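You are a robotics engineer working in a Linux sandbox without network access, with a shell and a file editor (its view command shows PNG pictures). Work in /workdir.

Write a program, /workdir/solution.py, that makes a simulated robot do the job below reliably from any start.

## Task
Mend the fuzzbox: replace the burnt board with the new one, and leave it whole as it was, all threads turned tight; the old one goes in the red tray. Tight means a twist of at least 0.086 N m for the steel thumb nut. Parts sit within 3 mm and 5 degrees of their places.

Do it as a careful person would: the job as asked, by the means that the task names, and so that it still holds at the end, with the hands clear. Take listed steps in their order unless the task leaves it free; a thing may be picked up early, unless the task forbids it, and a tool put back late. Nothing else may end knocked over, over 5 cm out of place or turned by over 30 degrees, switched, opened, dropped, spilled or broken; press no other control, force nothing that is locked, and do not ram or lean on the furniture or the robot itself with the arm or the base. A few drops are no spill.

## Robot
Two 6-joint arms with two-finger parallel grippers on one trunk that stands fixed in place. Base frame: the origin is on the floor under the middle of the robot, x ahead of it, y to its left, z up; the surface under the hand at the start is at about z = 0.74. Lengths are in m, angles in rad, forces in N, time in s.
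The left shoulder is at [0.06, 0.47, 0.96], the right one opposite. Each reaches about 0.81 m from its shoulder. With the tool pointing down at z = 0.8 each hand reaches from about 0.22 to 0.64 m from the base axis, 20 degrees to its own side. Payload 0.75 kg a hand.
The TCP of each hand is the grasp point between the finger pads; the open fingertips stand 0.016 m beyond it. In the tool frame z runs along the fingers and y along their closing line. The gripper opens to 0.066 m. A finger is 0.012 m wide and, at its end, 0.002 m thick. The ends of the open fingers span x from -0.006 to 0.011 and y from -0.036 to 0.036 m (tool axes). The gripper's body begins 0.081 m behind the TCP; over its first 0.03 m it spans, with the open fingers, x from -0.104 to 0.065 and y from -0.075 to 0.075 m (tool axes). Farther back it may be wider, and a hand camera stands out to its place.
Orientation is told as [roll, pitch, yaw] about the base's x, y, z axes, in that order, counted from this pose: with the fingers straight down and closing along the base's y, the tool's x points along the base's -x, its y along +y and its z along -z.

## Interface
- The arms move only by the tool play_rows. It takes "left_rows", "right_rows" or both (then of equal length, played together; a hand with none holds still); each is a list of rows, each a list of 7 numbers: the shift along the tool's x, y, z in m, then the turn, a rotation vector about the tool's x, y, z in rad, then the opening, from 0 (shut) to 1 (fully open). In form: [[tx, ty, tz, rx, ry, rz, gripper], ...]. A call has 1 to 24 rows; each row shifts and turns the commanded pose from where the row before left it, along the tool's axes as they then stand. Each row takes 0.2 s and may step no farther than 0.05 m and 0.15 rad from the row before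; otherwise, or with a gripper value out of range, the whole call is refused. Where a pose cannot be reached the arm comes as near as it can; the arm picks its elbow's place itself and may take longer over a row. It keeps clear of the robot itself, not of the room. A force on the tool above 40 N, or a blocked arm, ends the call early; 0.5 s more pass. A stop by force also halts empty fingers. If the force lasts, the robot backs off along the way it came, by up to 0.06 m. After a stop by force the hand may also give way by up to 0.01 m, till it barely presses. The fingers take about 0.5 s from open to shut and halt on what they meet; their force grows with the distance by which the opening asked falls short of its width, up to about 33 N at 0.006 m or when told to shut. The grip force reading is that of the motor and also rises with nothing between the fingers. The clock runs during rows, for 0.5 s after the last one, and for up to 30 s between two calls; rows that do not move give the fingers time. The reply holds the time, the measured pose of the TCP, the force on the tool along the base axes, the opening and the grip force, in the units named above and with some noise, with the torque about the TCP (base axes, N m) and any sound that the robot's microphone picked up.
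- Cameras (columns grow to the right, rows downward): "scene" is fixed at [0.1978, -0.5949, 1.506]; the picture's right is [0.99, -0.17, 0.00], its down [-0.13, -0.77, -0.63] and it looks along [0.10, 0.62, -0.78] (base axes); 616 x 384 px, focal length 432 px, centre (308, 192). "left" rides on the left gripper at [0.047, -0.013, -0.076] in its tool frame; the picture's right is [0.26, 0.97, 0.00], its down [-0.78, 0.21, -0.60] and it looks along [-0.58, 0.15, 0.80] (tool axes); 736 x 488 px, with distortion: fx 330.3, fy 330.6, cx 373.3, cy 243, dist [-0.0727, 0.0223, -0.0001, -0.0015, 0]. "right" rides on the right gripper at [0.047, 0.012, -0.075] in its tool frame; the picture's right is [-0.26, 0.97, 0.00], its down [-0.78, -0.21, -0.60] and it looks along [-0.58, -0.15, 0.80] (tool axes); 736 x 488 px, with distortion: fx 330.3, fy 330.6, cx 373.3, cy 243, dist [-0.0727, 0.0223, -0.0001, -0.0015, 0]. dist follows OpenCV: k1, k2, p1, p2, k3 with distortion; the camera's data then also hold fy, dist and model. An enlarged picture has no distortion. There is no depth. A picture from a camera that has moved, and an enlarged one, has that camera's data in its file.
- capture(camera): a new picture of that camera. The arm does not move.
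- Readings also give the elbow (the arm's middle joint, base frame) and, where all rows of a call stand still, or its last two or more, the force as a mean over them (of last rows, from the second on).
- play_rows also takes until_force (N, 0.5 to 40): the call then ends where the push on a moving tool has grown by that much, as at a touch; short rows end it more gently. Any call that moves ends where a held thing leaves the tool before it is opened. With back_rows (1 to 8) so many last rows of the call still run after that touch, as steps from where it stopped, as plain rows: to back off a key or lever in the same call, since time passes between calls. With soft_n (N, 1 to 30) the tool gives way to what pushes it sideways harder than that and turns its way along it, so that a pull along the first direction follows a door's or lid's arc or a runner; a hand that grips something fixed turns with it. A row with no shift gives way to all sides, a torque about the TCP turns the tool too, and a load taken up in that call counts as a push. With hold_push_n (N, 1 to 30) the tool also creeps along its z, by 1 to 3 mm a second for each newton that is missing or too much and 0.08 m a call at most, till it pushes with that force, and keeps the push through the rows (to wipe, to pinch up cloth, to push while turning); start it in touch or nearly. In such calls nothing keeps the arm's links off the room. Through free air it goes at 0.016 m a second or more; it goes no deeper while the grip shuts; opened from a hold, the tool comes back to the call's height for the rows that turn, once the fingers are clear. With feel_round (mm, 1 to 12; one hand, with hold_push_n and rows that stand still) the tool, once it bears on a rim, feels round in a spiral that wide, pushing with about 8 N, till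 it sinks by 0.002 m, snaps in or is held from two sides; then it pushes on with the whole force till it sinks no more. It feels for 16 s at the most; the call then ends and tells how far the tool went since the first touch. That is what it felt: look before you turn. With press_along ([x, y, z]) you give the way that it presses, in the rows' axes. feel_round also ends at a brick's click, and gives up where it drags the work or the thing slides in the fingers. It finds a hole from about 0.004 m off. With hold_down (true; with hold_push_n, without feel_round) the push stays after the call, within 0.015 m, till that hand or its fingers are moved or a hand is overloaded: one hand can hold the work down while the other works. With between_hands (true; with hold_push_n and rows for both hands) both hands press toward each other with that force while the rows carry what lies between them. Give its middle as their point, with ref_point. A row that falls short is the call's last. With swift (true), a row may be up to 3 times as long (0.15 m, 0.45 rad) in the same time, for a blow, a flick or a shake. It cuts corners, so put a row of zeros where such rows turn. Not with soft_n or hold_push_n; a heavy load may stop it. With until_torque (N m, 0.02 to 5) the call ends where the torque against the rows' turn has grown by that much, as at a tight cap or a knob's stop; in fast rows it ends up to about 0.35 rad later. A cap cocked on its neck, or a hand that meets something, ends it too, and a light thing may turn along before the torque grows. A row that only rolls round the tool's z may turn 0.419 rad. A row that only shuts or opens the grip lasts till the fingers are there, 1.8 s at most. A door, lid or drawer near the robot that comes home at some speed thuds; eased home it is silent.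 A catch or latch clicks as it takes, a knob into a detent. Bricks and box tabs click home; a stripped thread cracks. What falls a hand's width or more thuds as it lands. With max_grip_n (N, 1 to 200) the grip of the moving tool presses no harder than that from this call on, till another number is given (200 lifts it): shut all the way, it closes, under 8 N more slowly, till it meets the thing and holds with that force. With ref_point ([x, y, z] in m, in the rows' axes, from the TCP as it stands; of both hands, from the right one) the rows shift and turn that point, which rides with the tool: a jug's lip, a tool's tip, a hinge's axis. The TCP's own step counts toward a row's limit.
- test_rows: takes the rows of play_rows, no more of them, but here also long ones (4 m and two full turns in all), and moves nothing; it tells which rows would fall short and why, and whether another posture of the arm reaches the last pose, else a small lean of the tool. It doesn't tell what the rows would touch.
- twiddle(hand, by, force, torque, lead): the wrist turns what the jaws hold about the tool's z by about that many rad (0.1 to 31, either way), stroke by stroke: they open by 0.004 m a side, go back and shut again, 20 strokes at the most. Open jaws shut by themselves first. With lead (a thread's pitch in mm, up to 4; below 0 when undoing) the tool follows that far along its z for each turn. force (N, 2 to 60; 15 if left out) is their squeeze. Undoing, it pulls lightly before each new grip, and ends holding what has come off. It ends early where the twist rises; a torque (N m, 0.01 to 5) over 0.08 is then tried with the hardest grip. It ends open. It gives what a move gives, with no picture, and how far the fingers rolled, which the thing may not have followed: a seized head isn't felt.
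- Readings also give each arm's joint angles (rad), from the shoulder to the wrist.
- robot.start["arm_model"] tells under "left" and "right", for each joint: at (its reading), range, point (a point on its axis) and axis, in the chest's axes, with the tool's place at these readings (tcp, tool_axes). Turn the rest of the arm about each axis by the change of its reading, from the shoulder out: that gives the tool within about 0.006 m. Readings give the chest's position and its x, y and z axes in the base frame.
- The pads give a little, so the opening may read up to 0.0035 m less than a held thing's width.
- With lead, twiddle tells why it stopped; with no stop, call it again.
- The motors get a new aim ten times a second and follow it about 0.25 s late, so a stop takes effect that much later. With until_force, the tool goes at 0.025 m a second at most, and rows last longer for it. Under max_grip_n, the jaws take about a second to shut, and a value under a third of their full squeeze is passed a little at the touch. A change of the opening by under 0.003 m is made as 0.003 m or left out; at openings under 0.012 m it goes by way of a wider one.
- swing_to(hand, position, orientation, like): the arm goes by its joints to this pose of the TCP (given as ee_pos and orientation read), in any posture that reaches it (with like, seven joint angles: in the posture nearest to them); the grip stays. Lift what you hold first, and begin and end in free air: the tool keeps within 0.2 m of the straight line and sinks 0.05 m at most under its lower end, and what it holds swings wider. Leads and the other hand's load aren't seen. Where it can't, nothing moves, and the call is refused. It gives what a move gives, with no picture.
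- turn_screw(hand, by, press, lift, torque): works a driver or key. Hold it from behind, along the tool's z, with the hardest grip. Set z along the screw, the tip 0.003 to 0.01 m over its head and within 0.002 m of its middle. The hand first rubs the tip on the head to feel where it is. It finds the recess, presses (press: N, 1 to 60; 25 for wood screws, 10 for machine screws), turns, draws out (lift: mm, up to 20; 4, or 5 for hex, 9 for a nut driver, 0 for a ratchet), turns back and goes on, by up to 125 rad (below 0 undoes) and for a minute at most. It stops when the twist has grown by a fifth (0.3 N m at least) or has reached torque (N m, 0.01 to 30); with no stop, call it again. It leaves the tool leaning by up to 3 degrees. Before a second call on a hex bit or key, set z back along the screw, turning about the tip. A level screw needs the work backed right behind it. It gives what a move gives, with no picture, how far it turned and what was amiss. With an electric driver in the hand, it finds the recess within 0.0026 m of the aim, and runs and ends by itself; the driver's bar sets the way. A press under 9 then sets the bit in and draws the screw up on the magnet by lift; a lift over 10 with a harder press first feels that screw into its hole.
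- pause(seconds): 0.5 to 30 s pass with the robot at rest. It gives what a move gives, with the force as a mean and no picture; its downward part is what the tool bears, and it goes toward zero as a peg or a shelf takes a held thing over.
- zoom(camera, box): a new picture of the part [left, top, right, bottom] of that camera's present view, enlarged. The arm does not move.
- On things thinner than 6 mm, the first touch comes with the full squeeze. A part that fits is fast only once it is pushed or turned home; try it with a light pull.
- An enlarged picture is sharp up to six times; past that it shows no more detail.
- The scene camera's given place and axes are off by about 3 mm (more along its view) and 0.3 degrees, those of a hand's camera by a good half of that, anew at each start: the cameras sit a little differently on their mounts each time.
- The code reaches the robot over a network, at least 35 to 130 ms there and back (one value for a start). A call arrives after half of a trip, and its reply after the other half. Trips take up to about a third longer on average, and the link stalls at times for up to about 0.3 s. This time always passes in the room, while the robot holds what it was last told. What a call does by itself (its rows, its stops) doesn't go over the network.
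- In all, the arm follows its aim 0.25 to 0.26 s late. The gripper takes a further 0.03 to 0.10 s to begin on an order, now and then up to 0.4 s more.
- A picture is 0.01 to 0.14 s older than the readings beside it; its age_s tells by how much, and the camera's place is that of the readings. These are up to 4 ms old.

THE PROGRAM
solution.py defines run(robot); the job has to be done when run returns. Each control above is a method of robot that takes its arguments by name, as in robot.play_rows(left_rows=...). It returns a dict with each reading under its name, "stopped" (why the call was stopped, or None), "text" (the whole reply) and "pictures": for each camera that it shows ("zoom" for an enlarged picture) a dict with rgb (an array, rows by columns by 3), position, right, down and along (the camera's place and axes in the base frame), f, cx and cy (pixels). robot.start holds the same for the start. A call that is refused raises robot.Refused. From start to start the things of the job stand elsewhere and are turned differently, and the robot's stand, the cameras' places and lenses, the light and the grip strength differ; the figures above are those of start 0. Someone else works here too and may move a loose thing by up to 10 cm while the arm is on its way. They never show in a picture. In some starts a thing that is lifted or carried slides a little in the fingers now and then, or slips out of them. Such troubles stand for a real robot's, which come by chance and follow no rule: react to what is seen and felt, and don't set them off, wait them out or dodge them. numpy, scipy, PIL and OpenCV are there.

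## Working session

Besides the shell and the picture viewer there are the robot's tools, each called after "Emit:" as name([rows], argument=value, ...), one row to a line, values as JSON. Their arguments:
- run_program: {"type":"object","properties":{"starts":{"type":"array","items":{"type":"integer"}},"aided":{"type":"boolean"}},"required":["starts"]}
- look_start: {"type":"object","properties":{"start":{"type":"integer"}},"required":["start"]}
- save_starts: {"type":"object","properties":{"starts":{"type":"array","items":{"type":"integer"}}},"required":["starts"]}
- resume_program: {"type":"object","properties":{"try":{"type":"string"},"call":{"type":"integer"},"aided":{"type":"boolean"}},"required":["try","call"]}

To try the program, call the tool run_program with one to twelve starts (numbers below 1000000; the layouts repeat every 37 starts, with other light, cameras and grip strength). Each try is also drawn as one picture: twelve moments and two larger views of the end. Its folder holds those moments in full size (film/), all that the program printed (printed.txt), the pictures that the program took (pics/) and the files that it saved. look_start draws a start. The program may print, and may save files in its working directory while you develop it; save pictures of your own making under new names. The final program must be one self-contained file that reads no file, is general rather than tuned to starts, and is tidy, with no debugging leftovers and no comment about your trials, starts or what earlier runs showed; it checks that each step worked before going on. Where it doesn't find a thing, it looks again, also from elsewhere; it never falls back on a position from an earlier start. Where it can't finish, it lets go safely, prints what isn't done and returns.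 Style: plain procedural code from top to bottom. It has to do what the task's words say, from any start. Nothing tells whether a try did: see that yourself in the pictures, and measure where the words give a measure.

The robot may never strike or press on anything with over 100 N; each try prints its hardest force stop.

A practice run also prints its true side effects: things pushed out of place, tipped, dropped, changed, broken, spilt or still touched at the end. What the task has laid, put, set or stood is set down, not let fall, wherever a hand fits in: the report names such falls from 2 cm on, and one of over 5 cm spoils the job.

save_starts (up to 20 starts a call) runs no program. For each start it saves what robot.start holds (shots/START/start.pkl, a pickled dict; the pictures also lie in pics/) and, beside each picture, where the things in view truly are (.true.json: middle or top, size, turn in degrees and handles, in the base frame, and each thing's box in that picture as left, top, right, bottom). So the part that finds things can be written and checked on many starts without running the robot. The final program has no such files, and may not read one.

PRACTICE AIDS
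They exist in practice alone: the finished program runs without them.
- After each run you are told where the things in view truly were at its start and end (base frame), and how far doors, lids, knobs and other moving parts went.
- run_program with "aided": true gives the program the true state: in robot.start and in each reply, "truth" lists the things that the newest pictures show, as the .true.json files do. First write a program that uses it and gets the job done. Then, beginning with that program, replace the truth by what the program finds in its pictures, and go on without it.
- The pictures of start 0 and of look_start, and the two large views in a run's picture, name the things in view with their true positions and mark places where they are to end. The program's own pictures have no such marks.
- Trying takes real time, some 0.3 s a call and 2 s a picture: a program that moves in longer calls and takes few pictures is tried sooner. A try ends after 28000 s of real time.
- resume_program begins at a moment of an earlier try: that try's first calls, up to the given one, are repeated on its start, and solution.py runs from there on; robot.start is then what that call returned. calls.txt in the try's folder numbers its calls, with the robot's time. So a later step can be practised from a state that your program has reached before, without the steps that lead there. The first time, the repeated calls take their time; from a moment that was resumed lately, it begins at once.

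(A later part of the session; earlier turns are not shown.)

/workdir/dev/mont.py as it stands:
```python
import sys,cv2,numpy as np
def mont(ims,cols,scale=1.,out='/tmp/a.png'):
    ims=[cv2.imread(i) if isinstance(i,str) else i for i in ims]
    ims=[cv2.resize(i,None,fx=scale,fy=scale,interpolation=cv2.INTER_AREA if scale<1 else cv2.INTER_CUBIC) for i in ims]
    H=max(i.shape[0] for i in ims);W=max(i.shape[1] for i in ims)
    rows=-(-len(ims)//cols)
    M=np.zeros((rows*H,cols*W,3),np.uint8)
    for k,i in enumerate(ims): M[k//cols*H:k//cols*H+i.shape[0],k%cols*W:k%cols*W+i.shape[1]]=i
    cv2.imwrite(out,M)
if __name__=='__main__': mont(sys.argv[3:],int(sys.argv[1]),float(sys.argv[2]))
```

Emit:
run_program(starts=[160,161,162,163,164,165,166,167,168,169,170,171])

```text
start 160: the program ran to its end; ended at 1554 s after 988 calls; force stops 0; side effects: none; picture: runs/055_start160/film.png
truly, at the start (base frame, m): fuzzbox case middle [0.444, 0.118, 0.769], turned -98.0 degrees; fuzzbox cover middle [0.444, 0.118, 0.793], turned -98.0 degrees; new board middle [0.454, 0.408, 0.756], turned -84.0 degrees; steel thumb nut middle [0.438, 0.176, 0.789], turned -98.0 degrees; steel thumb nut middle [0.423, 0.063, 0.789], turned -98.0 degrees; cream pedal knob middle [0.485, 0.136, 0.793], turned -98.0 degrees; cream pedal knob middle [0.479, 0.089, 0.793], turned -98.0 degrees; red tray top [0.489, -0.123, 0.744], turned -53.0 degrees; blue spares tray middle [0.454, 0.408, 0.746], turned -84.0 degrees; red tray middle [0.489, -0.123, 0.752], turned -53.0 degrees; fuzzbox leaflet middle [0.71, 0.14, 0.873], turned -84.0 degrees; red patch lead middle [0.742, 0.48, 0.748]
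truly, at the end (base frame, m): fuzzbox case middle [0.44, 0.119, 0.769], turned -98.0 degrees; fuzzbox cover middle [0.44, 0.119, 0.793], turned -98.0 degrees; steel thumb nut middle [0.434, 0.177, 0.789], turned 94.0 degrees; steel thumb nut middle [0.418, 0.064, 0.789], turned 78.0 degrees; cream pedal knob middle [0.481, 0.137, 0.793], turned -100.0 degrees; cream pedal knob middle [0.474, 0.09, 0.793], turned -101.0 degrees; burnt board middle [0.489, -0.122, 0.756], turned -143.0 degrees; blue spares tray middle [0.454, 0.408, 0.746], turned -84.0 degrees; red tray middle [0.489, -0.123, 0.752], turned -53.0 degrees
Trouble: the left knob is no longer where it was
The fuzzbox is mended.

start 161: the program ran to its end; ended at 1533 s after 992 calls; force stops 0; side effects: none; picture: runs/055_start161/film.png
truly, at the start (base frame, m): fuzzbox case middle [0.352, 0.002, 0.769], turned -58.0 degrees; fuzzbox cover middle [0.352, 0.002, 0.793], turned -58.0 degrees; new board middle [0.364, 0.326, 0.756], turned -70.0 degrees; steel thumb nut middle [0.31, 0.043, 0.789], turned -58.0 degrees; steel thumb nut middle [0.37, -0.054, 0.789], turned -58.0 degrees; cream pedal knob middle [0.372, 0.042, 0.793], turned -58.0 degrees; cream pedal knob middle [0.397, 0.001, 0.793], turned -58.0 degrees; red tray top [0.322, -0.244, 0.744], turned -74.0 degrees; red tray middle [0.322, -0.244, 0.752], turned -74.0 degrees; fuzzbox leaflet middle [0.59, 0.022, 0.873], turned -91.0 degrees; blue spares tray middle [0.364, 0.326, 0.746], turned -70.0 degrees; yellow patch lead middle [0.641, -0.31, 0.748]
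truly, at the end (base frame, m): fuzzbox case middle [0.348, 0.004, 0.769], turned -60.0 degrees; fuzzbox cover middle [0.348, 0.004, 0.793], turned -60.0 degrees; steel thumb nut middle [0.307, 0.046, 0.789], turned 98.0 degrees; steel thumb nut middle [0.365, -0.052, 0.789], turned 140.0 degrees; cream pedal knob middle [0.369, 0.044, 0.793], turned -52.0 degrees; cream pedal knob middle [0.393, 0.002, 0.793], turned -63.0 degrees; burnt board middle [0.321, -0.244, 0.756], turned -164.0 degrees; red tray top [0.322, -0.244, 0.744], turned -74.0 degrees; blue spares tray middle [0.364, 0.326, 0.746], turned -70.0 degrees; red tray middle [0.322, -0.244, 0.752], turned -74.0 degrees; yellow plug middle [0.621, -0.416, 0.751], turned 0.0 degrees; red plug middle [0.621, 0.486, 0.751], turned 0.0 degrees; red patch lead middle [0.642, 0.38, 0.748]; yellow patch lead middle [0.641, -0.31, 0.748]; yellow plug middle [0.661, -0.416, 0.751], turned 0.0 degrees; red plug middle [0.661, 0.486, 0.751], turned 0.0 degrees
The fuzzbox is mended.

start 162: the program ran to its end; ended at 1548 s after 1021 calls; force stops 0; side effects: none; picture: runs/055_start162/film.png
truly, at the start (base frame, m): fuzzbox case middle [0.35, 0.077, 0.769], turned -108.0 degrees; fuzzbox cover middle [0.35, 0.077, 0.793], turned -108.0 degrees; new board middle [0.367, 0.357, 0.756], turned -66.0 degrees; steel thumb nut middle [0.354, 0.135, 0.789], turned -108.0 degrees; steel thumb nut middle [0.319, 0.027, 0.789], turned -108.0 degrees; cream pedal knob middle [0.393, 0.088, 0.793], turned -108.0 degrees; cream pedal knob middle [0.379, 0.043, 0.793], turned -108.0 degrees; red tray top [0.402, -0.187, 0.744], turned -62.0 degrees; red tray middle [0.402, -0.187, 0.752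], turned -62.0 degrees; blue spares tray middle [0.367, 0.357, 0.746], turned -66.0 degrees; fuzzbox leaflet middle [0.618, 0.096, 0.873], turned -85.0 degrees; yellow patch lead middle [0.641, -0.26, 0.748]
truly, at the end (base frame, m): fuzzbox case middle [0.346, 0.078, 0.769], turned -109.0 degrees; fuzzbox cover middle [0.346, 0.078, 0.793], turned -109.0 degrees; steel thumb nut middle [0.351, 0.137, 0.789], turned 77.0 degrees; steel thumb nut middle [0.314, 0.029, 0.789], turned 47.0 degrees; cream pedal knob middle [0.39, 0.089, 0.793], turned -101.0 degrees; cream pedal knob middle [0.374, 0.043, 0.793], turned -110.0 degrees; burnt board middle [0.401, -0.187, 0.756], turned -153.0 degrees; red tray top [0.402, -0.187, 0.744], turned -62.0 degrees; blue spares tray middle [0.367, 0.357, 0.746], turned -66.0 degrees; red tray middle [0.402, -0.187, 0.752], turned -62.0 degrees; yellow plug middle [0.621, -0.366, 0.751], turned 0.0 degrees; red patch lead middle [0.642, 0.43, 0.748]; red plug middle [0.621, 0.536, 0.751], turned 0.0 degrees; yellow plug middle [0.661, -0.366, 0.751], turned 0.0 degrees; yellow patch lead middle [0.641, -0.26, 0.748]; fuzzbox leaflet middle [0.618, 0.096, 0.873], turned -85.0 degrees
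The fuzzbox is mended.

start 163: the program ran to its end; ended at 1557 s after 975 calls; force stops 0; side effects: none; picture: runs/055_start163/film.png
truly, at the start (base frame, m): fuzzbox case middle [0.457, 0.026, 0.769], turned -96.0 degrees; fuzzbox cover middle [0.457, 0.026, 0.793], turned -96.0 degrees; new board middle [0.498, 0.343, 0.756], turned -82.0 degrees; steel thumb nut middle [0.45, 0.084, 0.789], turned -96.0 degrees; steel thumb nut middle [0.437, -0.029, 0.789], turned -96.0 degrees; cream pedal knob middle [0.497, 0.045, 0.793], turned -96.0 degrees; cream pedal knob middle [0.492, -0.002, 0.793], turned -96.0 degrees; red tray top [0.544, -0.244, 0.744], turned -105.0 degrees; red tray middle [0.544, -0.244, 0.752], turned -105.0 degrees; blue spares tray middle [0.498, 0.343, 0.746], turned -82.0 degrees
truly, at the end (base frame, m): fuzzbox case middle [0.45, 0.029, 0.769], turned -97.0 degrees; fuzzbox cover middle [0.451, 0.029, 0.793], turned -97.0 degrees; steel thumb nut middle [0.443, 0.088, 0.789], turned 75.0 degrees; steel thumb nut middle [0.43, -0.026, 0.789], turned 110.0 degrees; cream pedal knob middle [0.491, 0.049, 0.793], turned -98.0 degrees; cream pedal knob middle [0.485, 0.001, 0.793], turned -86.0 degrees; burnt board middle [0.544, -0.242, 0.756], turned 165.0 degrees; red tray top [0.544, -0.244, 0.744], turned -105.0 degrees; blue spares tray middle [0.498, 0.343, 0.746], turned -82.0 degrees; red tray middle [0.544, -0.244, 0.752], turned -105.0 degrees
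The fuzzbox is mended.

start 164: the program ran to its end; ended at 1540 s after 965 calls; force stops 0; side effects: none; picture: runs/055_start164/film.png
truly, at the start (base frame, m): fuzzbox case middle [0.407, 0.048, 0.769], turned -101.0 degrees; fuzzbox cover middle [0.407, 0.048, 0.793], turned -101.0 degrees; new board middle [0.324, 0.39, 0.756], turned -117.0 degrees; steel thumb nut middle [0.405, 0.106, 0.789], turned -101.0 degrees; steel thumb nut middle [0.382, -0.006, 0.789], turned -101.0 degrees; cream pedal knob middle [0.449, 0.064, 0.793], turned -101.0 degrees; cream pedal knob middle [0.44, 0.017, 0.793], turned -101.0 degrees; red tray top [0.426, -0.252, 0.744], turned -113.0 degrees; blue spares tray middle [0.324, 0.39, 0.746], turned -117.0 degrees; fuzzbox leaflet middle [0.667, 0.079, 0.873], turned -91.0 degrees; red tray middle [0.426, -0.252, 0.752], turned -113.0 degrees; red patch lead middle [0.692, 0.43, 0.748]
truly, at the end (base frame, m): fuzzbox case middle [0.401, 0.049, 0.769], turned -98.0 degrees; fuzzbox cover middle [0.402, 0.049, 0.793], turned -98.0 degrees; steel thumb nut middle [0.396, 0.108, 0.789], turned 50.0 degrees; steel thumb nut middle [0.38, -0.005, 0.789], turned 43.0 degrees; cream pedal knob middle [0.442, 0.068, 0.793], turned -102.0 degrees; cream pedal knob middle [0.436, 0.02, 0.793], turned -98.0 degrees; burnt board middle [0.426, -0.252, 0.756], turned -112.0 degrees; red tray top [0.426, -0.252, 0.744], turned -113.0 degrees; blue spares tray middle [0.324, 0.39, 0.746], turned -117.0 degrees; red tray middle [0.426, -0.252, 0.752], turned -113.0 degrees; yellow plug middle [0.671, -0.366, 0.751], turned 0.0 degrees; red patch lead middle [0.692, 0.43, 0.748]
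Trouble: the cover is no longer where it was
The fuzzbox is mended.

start 165: the program ran to its end; ended at 1568 s after 1018 calls; force stops 0; side effects: none; picture: runs/055_start165/film.png
truly, at the start (base frame, m): fuzzbox case middle [0.358, -0.062, 0.769], turned -97.0 degrees; fuzzbox cover middle [0.358, -0.062, 0.793], turned -97.0 degrees; new board middle [0.355, 0.224, 0.756], turned -122.0 degrees; steel thumb nut middle [0.351, -0.003, 0.789], turned -97.0 degrees; steel thumb nut middle [0.338, -0.117, 0.789], turned -97.0 degrees; cream pedal knob middle [0.399, -0.043, 0.793], turned -97.0 degrees; cream pedal knob middle [0.393, -0.09, 0.793], turned -97.0 degrees; red tray top [0.357, -0.322, 0.744], turned -116.0 degrees; blue spares tray middle [0.355, 0.224, 0.746], turned -122.0 degrees; red tray middle [0.357, -0.322, 0.752], turned -116.0 degrees; fuzzbox leaflet middle [0.644, -0.067, 0.873], turned -93.0 degrees; yellow patch lead middle [0.691, -0.41, 0.748]; yellow plug middle [0.671, -0.516, 0.751], turned 0.0 degrees; black cable mat middle [0.73, -0.435, 0.742], turned -90.0 degrees; yellow plug middle [0.711, -0.516, 0.751], turned 0.0 degrees
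truly, at the end (base frame, m): fuzzbox case middle [0.354, -0.063, 0.769], turned -96.0 degrees; fuzzbox cover middle [0.355, -0.064, 0.793], turned -96.0 degrees; steel thumb nut middle [0.346, -0.005, 0.789], turned 59.0 degrees; steel thumb nut middle [0.335, -0.118, 0.789], turned 85.0 degrees; cream pedal knob middle [0.39, -0.09, 0.793], turned -99.0 degrees; burnt board middle [0.358, -0.32, 0.756], turned -115.0 degrees; red tray top [0.357, -0.322, 0.744], turned -116.0 degrees; red tray middle [0.357, -0.322, 0.752], turned -116.0 degrees; blue spares tray middle [0.355, 0.224, 0.746], turned -122.0 degrees
The fuzzbox is mended.

start 166: the program ran to its end; ended at 1723 s after 1095 calls; force stops 0; side effects: none; picture: runs/055_start166/film.png
truly, at the start (base frame, m): fuzzbox case middle [0.32, -0.033, 0.769], turned -115.0 degrees; fuzzbox cover middle [0.32, -0.033, 0.793], turned -115.0 degrees; new board middle [0.387, 0.217, 0.756], turned -114.0 degrees; steel thumb nut middle [0.331, 0.025, 0.789], turned -115.0 degrees; steel thumb nut middle [0.283, -0.078, 0.789], turned -115.0 degrees; cream pedal knob middle [0.365, -0.027, 0.793], turned -115.0 degrees; cream pedal knob middle [0.344, -0.071, 0.793], turned -115.0 degrees; red tray top [0.351, -0.284, 0.744], turned -68.0 degrees; blue spares tray middle [0.387, 0.217, 0.746], turned -114.0 degrees; red tray middle [0.351, -0.284, 0.752], turned -68.0 degrees; fuzzbox leaflet middle [0.592, 0.001, 0.873], turned -92.0 degrees
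truly, at the end (base frame, m): fuzzbox case middle [0.318, -0.036, 0.769], turned -114.0 degrees; fuzzbox cover middle [0.318, -0.036, 0.793], turned -114.0 degrees; steel thumb nut middle [0.328, 0.022, 0.789], turned 62.0 degrees; steel thumb nut middle [0.283, -0.083, 0.789], turned 37.0 degrees; cream pedal knob middle [0.363, -0.029, 0.793], turned -100.0 degrees; cream pedal knob middle [0.344, -0.074, 0.793], turned -118.0 degrees; burnt board middle [0.352, -0.284, 0.756], turned -158.0 degrees; red tray top [0.351, -0.284, 0.744], turned -68.0 degrees; red tray middle [0.351, -0.284, 0.752], turned -68.0 degrees; blue spares tray middle [0.387, 0.217, 0.746], turned -114.0 degrees; red plug middle [0.621, 0.436, 0.751], turned 0.0 degrees; yellow plug middle [0.621, -0.466, 0.751], turned 0.0 degrees; red patch lead middle [0.642, 0.33, 0.748]; yellow patch lead middle [0.641, -0.36, 0.748]; red plug middle [0.661, 0.436, 0.751], turned 0.0 degrees; yellow plug middle [0.661, -0.466, 0.751], turned 0.0 degrees
Trouble: the left knob is no longer where it was
Trouble: the right hand met something on its way down
The fuzzbox is mended.

start 167: the program ran to its end; ended at 1815 s after 1136 calls; force stops 0; side effects: none; picture: runs/055_start167/film.png
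truly, at the start (base frame, m): fuzzbox case middle [0.382, -0.059, 0.769], turned -79.0 degrees; fuzzbox cover middle [0.382, -0.059, 0.793], turned -79.0 degrees; new board middle [0.346, 0.239, 0.756], turned -68.0 degrees; steel thumb nut middle [0.357, -0.006, 0.789], turned -79.0 degrees; steel thumb nut middle [0.379, -0.118, 0.789], turned -79.0 degrees; cream pedal knob middle [0.414, -0.028, 0.793], turned -79.0 degrees; cream pedal knob middle [0.424, -0.075, 0.793], turned -79.0 degrees; red tray top [0.273, -0.281, 0.744], turned -74.0 degrees; blue spares tray middle [0.346, 0.239, 0.746], turned -68.0 degrees; fuzzbox leaflet middle [0.592, -0.029, 0.873], turned -90.0 degrees; red tray middle [0.273, -0.281, 0.752], turned -74.0 degrees; yellow patch lead middle [0.641, -0.36, 0.748]; red patch lead middle [0.642, 0.33, 0.748]
truly, at the end (base frame, m): fuzzbox case middle [0.377, -0.059, 0.769], turned -78.0 degrees; fuzzbox cover middle [0.377, -0.059, 0.793], turned -78.0 degrees; steel thumb nut middle [0.351, -0.006, 0.789], turned 89.0 degrees; steel thumb nut middle [0.375, -0.118, 0.789], turned 111.0 degrees; cream pedal knob middle [0.409, -0.028, 0.793], turned -74.0 degrees; cream pedal knob middle [0.419, -0.075, 0.793], turned -82.0 degrees; burnt board middle [0.271, -0.282, 0.756], turned -164.0 degrees; red tray top [0.273, -0.281, 0.744], turned -74.0 degrees; red tray middle [0.273, -0.281, 0.752], turned -74.0 degrees; blue spares tray middle [0.346, 0.239, 0.746], turned -68.0 degrees; yellow plug middle [0.621, -0.466, 0.751], turned 0.0 degrees; red plug middle [0.621, 0.436, 0.751], turned 0.0 degrees; yellow patch lead middle [0.641, -0.36, 0.748]; red patch lead middle [0.642, 0.33, 0.748]; yellow plug middle [0.661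, -0.466, 0.751], turned 0.0 degrees; red plug middle [0.661, 0.436, 0.751], turned 0.0 degrees
Trouble: the left hand was stopped: stopped in row 9 (left hand): the held thing left the tool; the commanded pose is now the measured one
The fuzzbox is mended.

start 168: the program ran to its end; ended at 1508 s after 1021 calls; force stops 0; side effects: none; picture: runs/055_start168/film.png
truly, at the start (base frame, m): fuzzbox case middle [0.38, 0.014, 0.769], turned -67.0 degrees; fuzzbox cover middle [0.38, 0.014, 0.793], turned -67.0 degrees; new board middle [0.319, 0.315, 0.756], turned -82.0 degrees; steel thumb nut middle [0.345, 0.06, 0.789], turned -67.0 degrees; steel thumb nut middle [0.39, -0.044, 0.789], turned -67.0 degrees; cream pedal knob middle [0.406, 0.051, 0.793], turned -67.0 degrees; cream pedal knob middle [0.425, 0.007, 0.793], turned -67.0 degrees; red tray top [0.347, -0.288, 0.744], turned -98.0 degrees; red tray middle [0.347, -0.288, 0.752], turned -98.0 degrees; blue spares tray middle [0.319, 0.315, 0.746], turned -82.0 degrees; fuzzbox leaflet middle [0.668, 0.027, 0.873], turned -83.0 degrees; yellow patch lead middle [0.691, -0.31, 0.748]; yellow plug middle [0.671, -0.416, 0.751], turned 0.0 degrees
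truly, at the end (base frame, m): fuzzbox case middle [0.376, 0.017, 0.769], turned -67.0 degrees; fuzzbox cover middle [0.376, 0.017, 0.793], turned -67.0 degrees; steel thumb nut middle [0.341, 0.064, 0.789], turned 114.0 degrees; steel thumb nut middle [0.385, -0.041, 0.789], turned 114.0 degrees; cream pedal knob middle [0.402, 0.054, 0.793], turned -58.0 degrees; cream pedal knob middle [0.42, 0.009, 0.793], turned -71.0 degrees; burnt board middle [0.344, -0.29, 0.756], turned 172.0 degrees; red tray top [0.347, -0.288, 0.744], turned -98.0 degrees; blue spares tray middle [0.319, 0.315, 0.746], turned -82.0 degrees; red tray middle [0.347, -0.288, 0.752], turned -98.0 degrees; yellow patch lead middle [0.691, -0.31, 0.748]; red plug middle [0.671, 0.486, 0.751], turned 0.0 degrees; red patch lead middle [0.692, 0.38, 0.748]
The fuzzbox is mended.

start 169: the program ran to its end; ended at 1590 s after 1052 calls; force stops 0; side effects: none; picture: runs/055_start169/film.png
truly, at the start (base frame, m): fuzzbox case middle [0.397, 0.016, 0.769], turned -92.0 degrees; fuzzbox cover middle [0.397, 0.016, 0.793], turned -92.0 degrees; new board middle [0.384, 0.346, 0.756], turned -64.0 degrees; steel thumb nut middle [0.385, 0.073, 0.789], turned -92.0 degrees; steel thumb nut middle [0.381, -0.041, 0.789], turned -92.0 degrees; cream pedal knob middle [0.436, 0.038, 0.793], turned -92.0 degrees; cream pedal knob middle [0.434, -0.01, 0.793], turned -92.0 degrees; red tray top [0.447, -0.277, 0.744], turned -80.0 degrees; red tray middle [0.447, -0.277, 0.752], turned -80.0 degrees; blue spares tray middle [0.384, 0.346, 0.746], turned -64.0 degrees; fuzzbox leaflet middle [0.663, 0.028, 0.873], turned -82.0 degrees
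truly, at the end (base frame, m): fuzzbox case middle [0.394, 0.017, 0.769], turned -92.0 degrees; fuzzbox cover middle [0.394, 0.018, 0.793], turned -92.0 degrees; steel thumb nut middle [0.383, 0.075, 0.789], turned 65.0 degrees; steel thumb nut middle [0.378, -0.039, 0.789], turned 78.0 degrees; cream pedal knob middle [0.433, 0.04, 0.793], turned -82.0 degrees; cream pedal knob middle [0.431, -0.008, 0.793], turned -96.0 degrees; burnt board middle [0.447, -0.277, 0.756], turned -169.0 degrees; red tray top [0.447, -0.277, 0.744], turned -80.0 degrees; blue spares tray middle [0.384, 0.346, 0.746], turned -64.0 degrees; red tray middle [0.447, -0.277, 0.752], turned -80.0 degrees; yellow plug middle [0.671, -0.416, 0.751], turned 0.0 degrees; red plug middle [0.671, 0.486, 0.751], turned 0.0 degrees; yellow patch lead middle [0.691, -0.31, 0.748]
Trouble: the left nut does not go onto its seat
The fuzzbox is mended.

start 170: the program ran to its end; ended at 1548 s after 985 calls; force stops 0; side effects: none; picture: runs/055_start170/film.png
truly, at the start (base frame, m): fuzzbox case middle [0.387, 0.12, 0.769], turned -80.0 degrees; fuzzbox cover middle [0.387, 0.12, 0.793], turned -80.0 degrees; new board middle [0.266, 0.356, 0.756], turned -65.0 degrees; steel thumb nut middle [0.364, 0.174, 0.789], turned -80.0 degrees; steel thumb nut middle [0.383, 0.062, 0.789], turned -80.0 degrees; cream pedal knob middle [0.421, 0.15, 0.793], turned -80.0 degrees; cream pedal knob middle [0.429, 0.103, 0.793], turned -80.0 degrees; red tray top [0.309, -0.131, 0.744], turned -104.0 degrees; red tray middle [0.309, -0.131, 0.752], turned -104.0 degrees; fuzzbox leaflet middle [0.604, 0.14, 0.873], turned -93.0 degrees; blue spares tray middle [0.266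, 0.356, 0.746], turned -65.0 degrees; yellow patch lead middle [0.641, -0.21, 0.748]
truly, at the end (base frame, m): fuzzbox case middle [0.384, 0.121, 0.769], turned -80.0 degrees; fuzzbox cover middle [0.383, 0.122, 0.793], turned -80.0 degrees; steel thumb nut middle [0.36, 0.175, 0.789], turned 106.0 degrees; steel thumb nut middle [0.38, 0.063, 0.789], turned 76.0 degrees; cream pedal knob middle [0.417, 0.151, 0.793], turned -84.0 degrees; cream pedal knob middle [0.426, 0.104, 0.793], turned -85.0 degrees; burnt board middle [0.312, -0.128, 0.756], turned -104.0 degrees; red tray top [0.309, -0.131, 0.744], turned -104.0 degrees; blue spares tray middle [0.266, 0.356, 0.746], turned -65.0 degrees; red tray middle [0.309, -0.131, 0.752], turned -104.0 degrees; yellow plug middle [0.621, -0.316, 0.751], turned 0.0 degrees; fuzzbox leaflet middle [0.604, 0.14, 0.873], turned -93.0 degrees; red patch lead middle [0.642, 0.48, 0.748]; yellow plug middle [0.661, -0.316, 0.751], turned 0.0 degrees; red plug middle [0.621, 0.586, 0.751], turned 0.0 degrees
The fuzzbox is mended.

start 171: the program ran to its end; ended at 1614 s after 1022 calls; force stops 0; side effects: none; picture: runs/055_start171/film.png
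truly, at the start (base frame, m): fuzzbox case middle [0.341, -0.008, 0.769], turned -82.0 degrees; fuzzbox cover middle [0.341, -0.008, 0.793], turned -82.0 degrees; new board middle [0.323, 0.227, 0.756], turned -105.0 degrees; steel thumb nut middle [0.319, 0.047, 0.789], turned -82.0 degrees; steel thumb nut middle [0.335, -0.066, 0.789], turned -82.0 degrees; cream pedal knob middle [0.375, 0.021, 0.793], turned -82.0 degrees; cream pedal knob middle [0.382, -0.026, 0.793], turned -82.0 degrees; red tray top [0.36, -0.341, 0.744], turned -84.0 degrees; blue spares tray middle [0.323, 0.227, 0.746], turned -105.0 degrees; red tray middle [0.36, -0.341, 0.752], turned -84.0 degrees; fuzzbox leaflet middle [0.592, -0.027, 0.873], turned -90.0 degrees; yellow patch lead middle [0.641, -0.36, 0.748]; yellow plug middle [0.621, -0.466, 0.751], turned 0.0 degrees; black cable mat middle [0.68, -0.385, 0.742], turned -90.0 degrees; yellow plug middle [0.661, -0.466, 0.751], turned 0.0 degrees; green patch lead middle [0.719, -0.36, 0.748]
truly, at the end (base frame, m): fuzzbox case middle [0.344, -0.015, 0.769], turned -82.0 degrees; fuzzbox cover middle [0.344, -0.015, 0.793], turned -82.0 degrees; steel thumb nut middle [0.323, 0.04, 0.789], turned 88.0 degrees; steel thumb nut middle [0.338, -0.073, 0.789], turned 93.0 degrees; cream pedal knob middle [0.379, 0.014, 0.793], turned -74.0 degrees; cream pedal knob middle [0.385, -0.034, 0.793], turned -85.0 degrees; burnt board middle [0.359, -0.344, 0.756], turned -174.0 degrees; red tray top [0.36, -0.341, 0.744], turned -84.0 degrees; red tray middle [0.36, -0.341, 0.752], turned -84.0 degrees; blue spares tray middle [0.323, 0.227, 0.746], turned -105.0 degrees; red plug middle [0.621, 0.436, 0.751], turned 0.0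 degrees; yellow plug middle [0.621, -0.466, 0.751], turned 0.0 degrees; yellow patch lead middle [0.641, -0.36, 0.748]; red patch lead middle [0.642, 0.33, 0.748]; red plug middle [0.661, 0.436, 0.751], turned 0.0 degrees; yellow plug middle [0.661, -0.466, 0.751], turned 0.0 degrees
The fuzzbox is mended.
```

View /workdir/runs/055_start165/film.png

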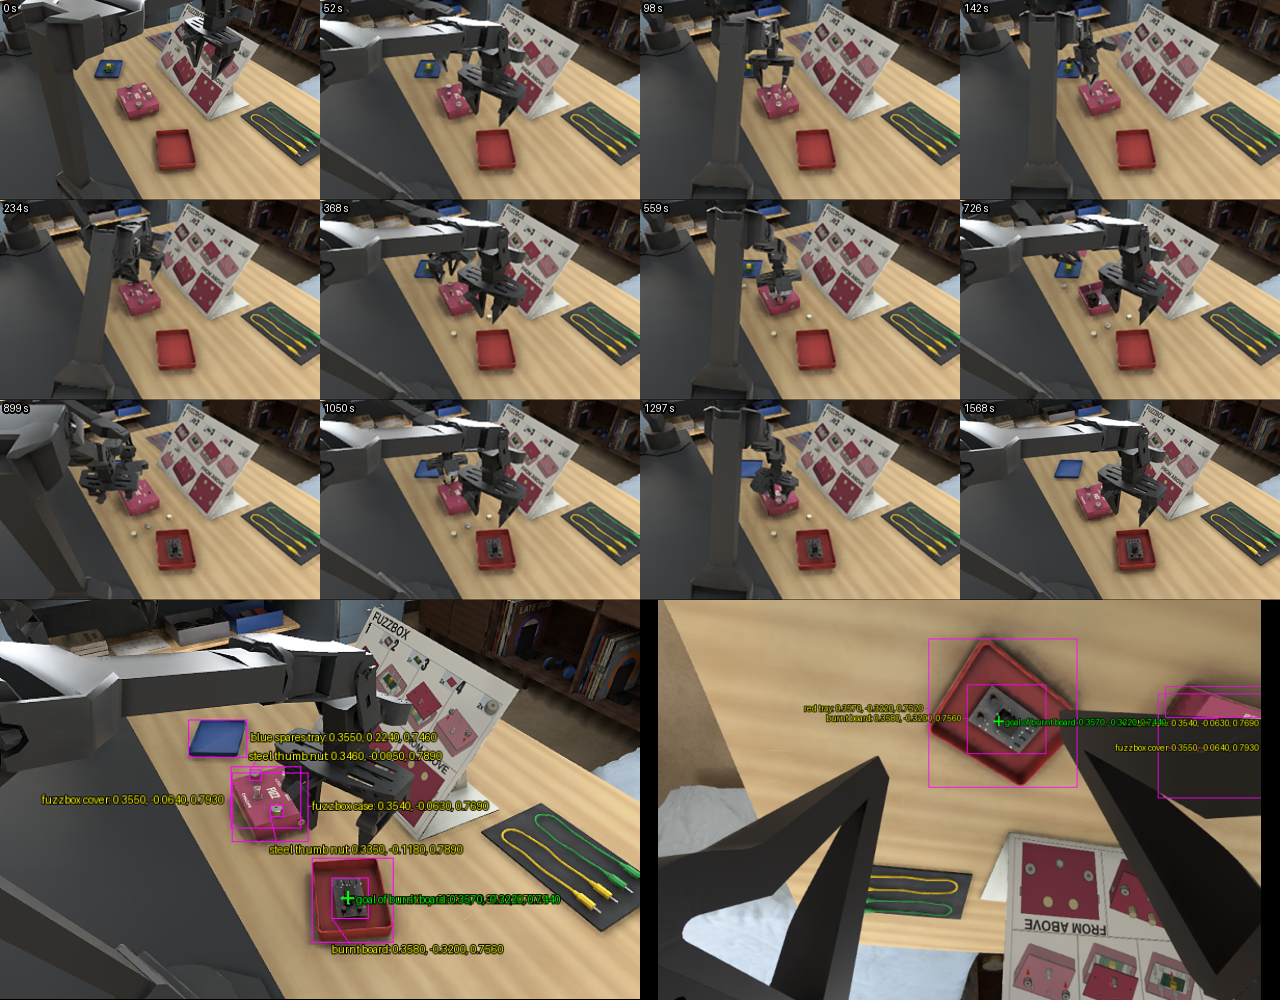

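```bash
cd /workdir/dev; cat pm.py; cat tq.py; ls ../runs/055_start169; ls ../runs/055_start169/pics | wc -l; ls ../runs/055_start169/film; head -5 ../runs/055_start169/calls.txt
```

```text
"""pm.py run cols scale first last : montage of the program's own pictures"""
import sys,glob,os,cv2;sys.path.insert(0,'/workdir/dev')
from mont import mont
d=sorted(glob.glob('/workdir/runs/'+sys.argv[1]+'*'))[-1];ims=[]
for f in sorted(glob.glob(d+'/pics/*.png'),key=lambda f:int(os.path.basename(f).split('_')[0])):
    n=int(os.path.basename(f).split('_')[0])
    if int(sys.argv[4])<=n<=int(sys.argv[5]):
        im=cv2.resize(cv2.imread(f),(736,488));cv2.putText(im,os.path.basename(f),(5,25),0,.8,(0,255,255),2);ims.append(im)
mont(ims,int(sys.argv[2]),float(sys.argv[3]));print(len(ims))
import glob,re,sys,numpy as np
R=[]
for f in sorted(sum([glob.glob('/workdir/runs/%s*/log.txt'%p) for p in sys.argv[1:]],[])):
    L=open(f).read()
    for m in re.finditer(r"wind_back (.) .* Tz (\S+) .*\n\d+ \S+ screw . until_torque=0.172 .* Tz (\S+) .*row (\d+).*\nstop \S+ \S+ (\S+) (\S+)\n\d+ \S+ screw .* Tz (\S+) .*\n\d+ \S+ let_go .* Tz (\S+) .*\n\d+ \S+ let_go .* Tz (\S+)",L):
        R.append((f.split('/')[3][9:],m[1],*map(float,m.groups()[1:])))
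A=np.array([r[2:] for r in R]);print(len(R))
for k,n in enumerate(['Tz before','Tz after stop','row','rise rad','turned','Tz last push','Tz relax','Tz open']): print(n,np.percentile(A[:,k],[0,5,50,95,100]).round(2))
for r in sorted(R,key=lambda r:r[7])[:6]: print(r)
calls.txt
film
film.png
pics
printed.txt
solution.py
282
00_0s.png
01_53s.png
02_103s.png
03_148s.png
04_231s.png
05_361s.png
06_559s.png
07_731s.png
08_900s.png
09_1051s.png
10_1293s.png
11_1590s.png
1 1.6 s swing_to
2 4.2 s play_rows
3 5.2 s pause
4 5.3 s capture
5 9.4 s play_rows
```

```bash
cd /workdir/dev; cat > lastpics.py <<'E'
import sys,glob,os,cv2;sys.path.insert(0,'/workdir/dev')
from mont import mont
ims=[]
for d in sorted(glob.glob('/workdir/runs/'+sys.argv[1]+'*')):
    fs=[f for f in sorted(glob.glob(d+'/pics/*.png'),key=lambda f:int(os.path.basename(f).split('_')[0])) if 'scene' not in f]
    f=fs[-1]
    im=cv2.resize(cv2.imread(f),(736,488));cv2.putText(im,d[-3:]+' '+os.path.basename(f),(5,25),0,.8,(0,255,255),2);ims.append(im)
mont(ims,3,0.7)
E
python3 lastpics.py 055
```

```text
(no output)
```

View /tmp/a.png

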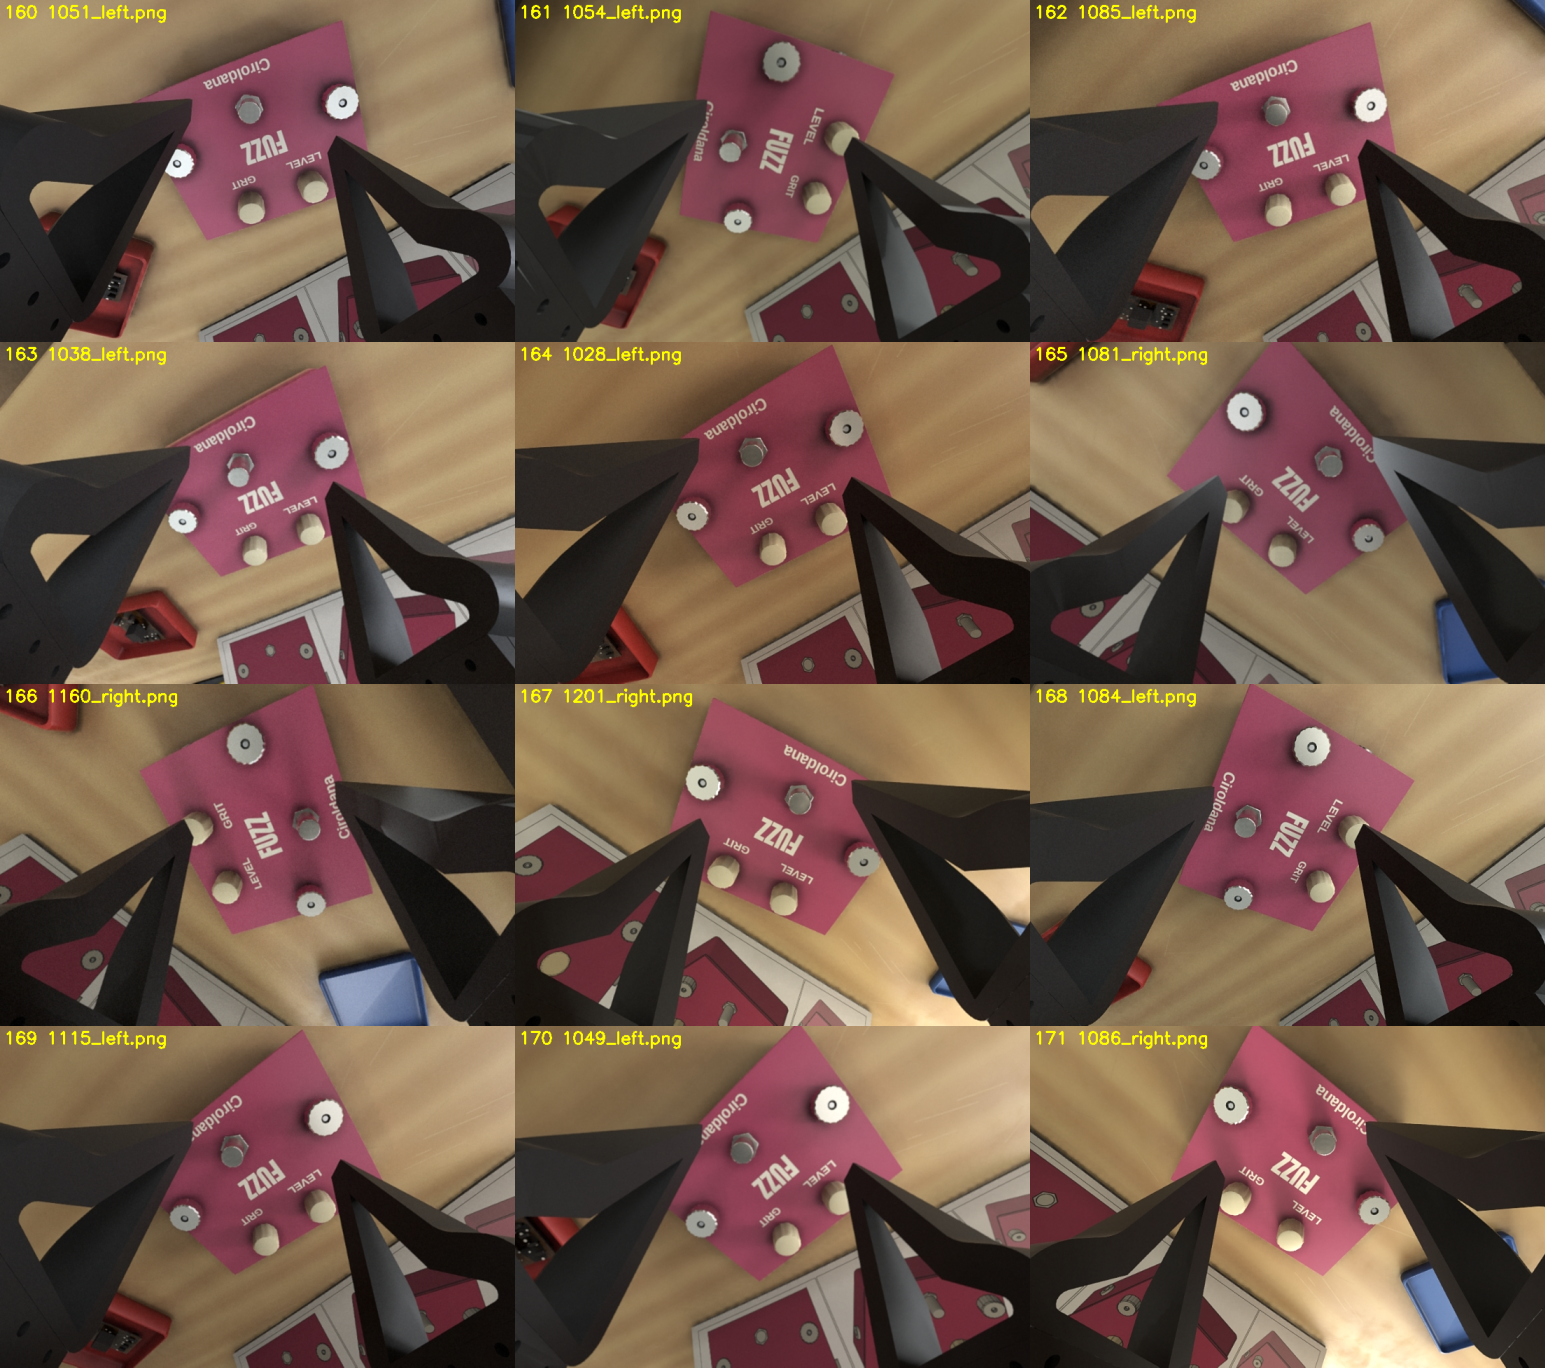

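```bash
cd /workdir/runs; for s in 160 164 166 167 169; do echo == $s; cat 055_start$s/printed.txt; awk 'NF>4' 055_start$s/calls.txt | head -8; done; cd ../dev; cat > sheet.py <<'E'
import sys,glob,os,cv2;sys.path.insert(0,'/workdir/dev')
from mont import mont
d=sorted(glob.glob('/workdir/runs/'+sys.argv[1]+'*'))[-1]
fs=sorted(glob.glob(d+'/pics/*.png'),key=lambda f:int(os.path.basename(f).split('_')[0]))
print(len(fs),' '.join(os.path.basename(f)[:-4].replace('_left','l').replace('_right','r') for f in fs))
E
for s in 166 167 169; do python3 sheet.py 055_start$s; done
```

```text
== 160
Trouble: the left knob is no longer where it was
The fuzzbox is mended.
== 164
Trouble: the cover is no longer where it was
The fuzzbox is mended.
== 166
Trouble: the left knob is no longer where it was
Trouble: the right hand met something on its way down
The fuzzbox is mended.
== 167
Trouble: the left hand was stopped: stopped in row 9 (left hand): the held thing left the tool; the commanded pose is now the measured one
The fuzzbox is mended.
== 169
Trouble: the left nut does not go onto its seat
The fuzzbox is mended.
169 000_scene 000l 000r 005l 010r 014r 017r 021r 025r 028r 032r 038l 042l 045l 049l 053l 056l 060l 064l 068l 074r 078r 082r 085r 101r 104r 108r 111r 115r 118r 122r 125r 131l 135l 138l 141l 145l 148l 151l 155l 158l 162l 166r 169r 173r 176r 190r 209r 219r 222r 225r 228r 242r 262r 274l 277l 281l 284l 287l 295l 309l 320l 330l 339l 350l 365l 375l 383l 388l 399r 402r 406r 409r 412r 420r 431r 441r 452r 462r 471r 482r 492r 500r 505r 516l 519l 523l 526l 529l 539l 551r 563r 578r 581r 590r 593r 599l 602l 605l 608l 618l 621r 637l 640l 643l 646l 656l 660r 672l 675l 684l 696l 699l 707l 717l 728l 740l 750l 759l 774l 791l 799l 812r 815r 826r 837r 840r 848r 860r 873r 883r 892r 903r 917r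 933r 941r 956r 959r 964r 967r 971r 974r 977r 980r 989r 992r 995r 998r 1001r 1004r 1007r 1019r 1024r 1028r 1032r 1043r 1046r 1049r 1060r 1070r 1080r 1095r 1098r 1108r 1119r 1129r 1144r 1147r 1160r
170 000_scene 000l 000r 005l 010r 014r 017r 021r 025r 028r 032r 038l 042l 045l 049l 053l 056l 060l 064l 068l 074r 078r 082r 085r 101r 104r 108r 111r 115r 118r 122r 125r 131l 135l 138l 141l 145l 148l 151l 155l 158l 162l 166r 169r 173r 176r 190r 210r 219r 223r 226r 229r 242r 261r 273l 276l 279l 283l 286l 294l 305l 318l 328l 338l 348l 358l 368l 380l 384l 396r 399r 402r 405r 409r 417r 427r 438r 447r 457r 466r 478r 488r 495r 500r 512l 515l 518l 521l 524l 535l 546r 559r 575r 579r 588r 591r 596l 599l 602l 605l 616l 619r 634l 637l 641l 644l 654l 657r 670l 673l 690l 693l 696l 699l 703l 706l 709l 732l 735l 738l 741l 744l 747l 769l 772l 775l 778l 781l 784l 795l 806l 809l 818l 829l 833l 841l 856l 867l 877l 889l 899l 916l 931l 939l 956r 959r 969r 979r 990r 993r 1001r 1011r 1021r 1032r 1043r 1054r 1069r 1085r 1094r 1109r 1112r 1122r 1136r 1139r 1150r 1160r 1170r 1185r 1188r 1201r
141 000_scene 000l 000r 005l 009l 012l 016l 019l 023l 026l 030l 036r 040r 043r 047r 051r 054r 058r 064l 068l 074r 078r 084l 088l 092l 095l 099l 102l 106l 109l 124l 144l 157r 160r 163r 167r 180r 203r 215l 218l 221l 225l 228l 236l 251l 262l 273l 285l 295l 307l 317l 326l 330l 342r 345r 348r 352r 355r 363r 374r 386r 397r 406r 416r 425r 435r 442r 446r 458l 461l 464l 467l 470l 481l 492r 505r 521r 524r 533r 536r 541l 544l 547l 551l 561l 564r 581l 584l 587l 590l 600l 604r 616l 619l 628l 639l 649l 659l 670l 680l 692l 704l 707l 716l 727l 730l 738l 750l 760l 771l 783l 796l 811l 830l 839l 855r 858r 867r 878r 882r 890r 899r 909r 919r 931r 940r 959r 974r 991r 999r 1016l 1019l 1029l 1039l 1057r 1060r 1071r 1081r 1099l 1102l 1115l
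```

```bash
cd /workdir/dev; python3 pm.py 055_start169 4 0.55 616 750; cp /tmp/a.png /tmp/a169.png; python3 pm.py 055_start167 5 0.42 670 841; cp /tmp/a.png /tmp/a167.png; python3 pm.py 055_start166 5 0.42 941 1080; cp /tmp/a.png /tmp/a166.png
```

```text
16
28
26
```

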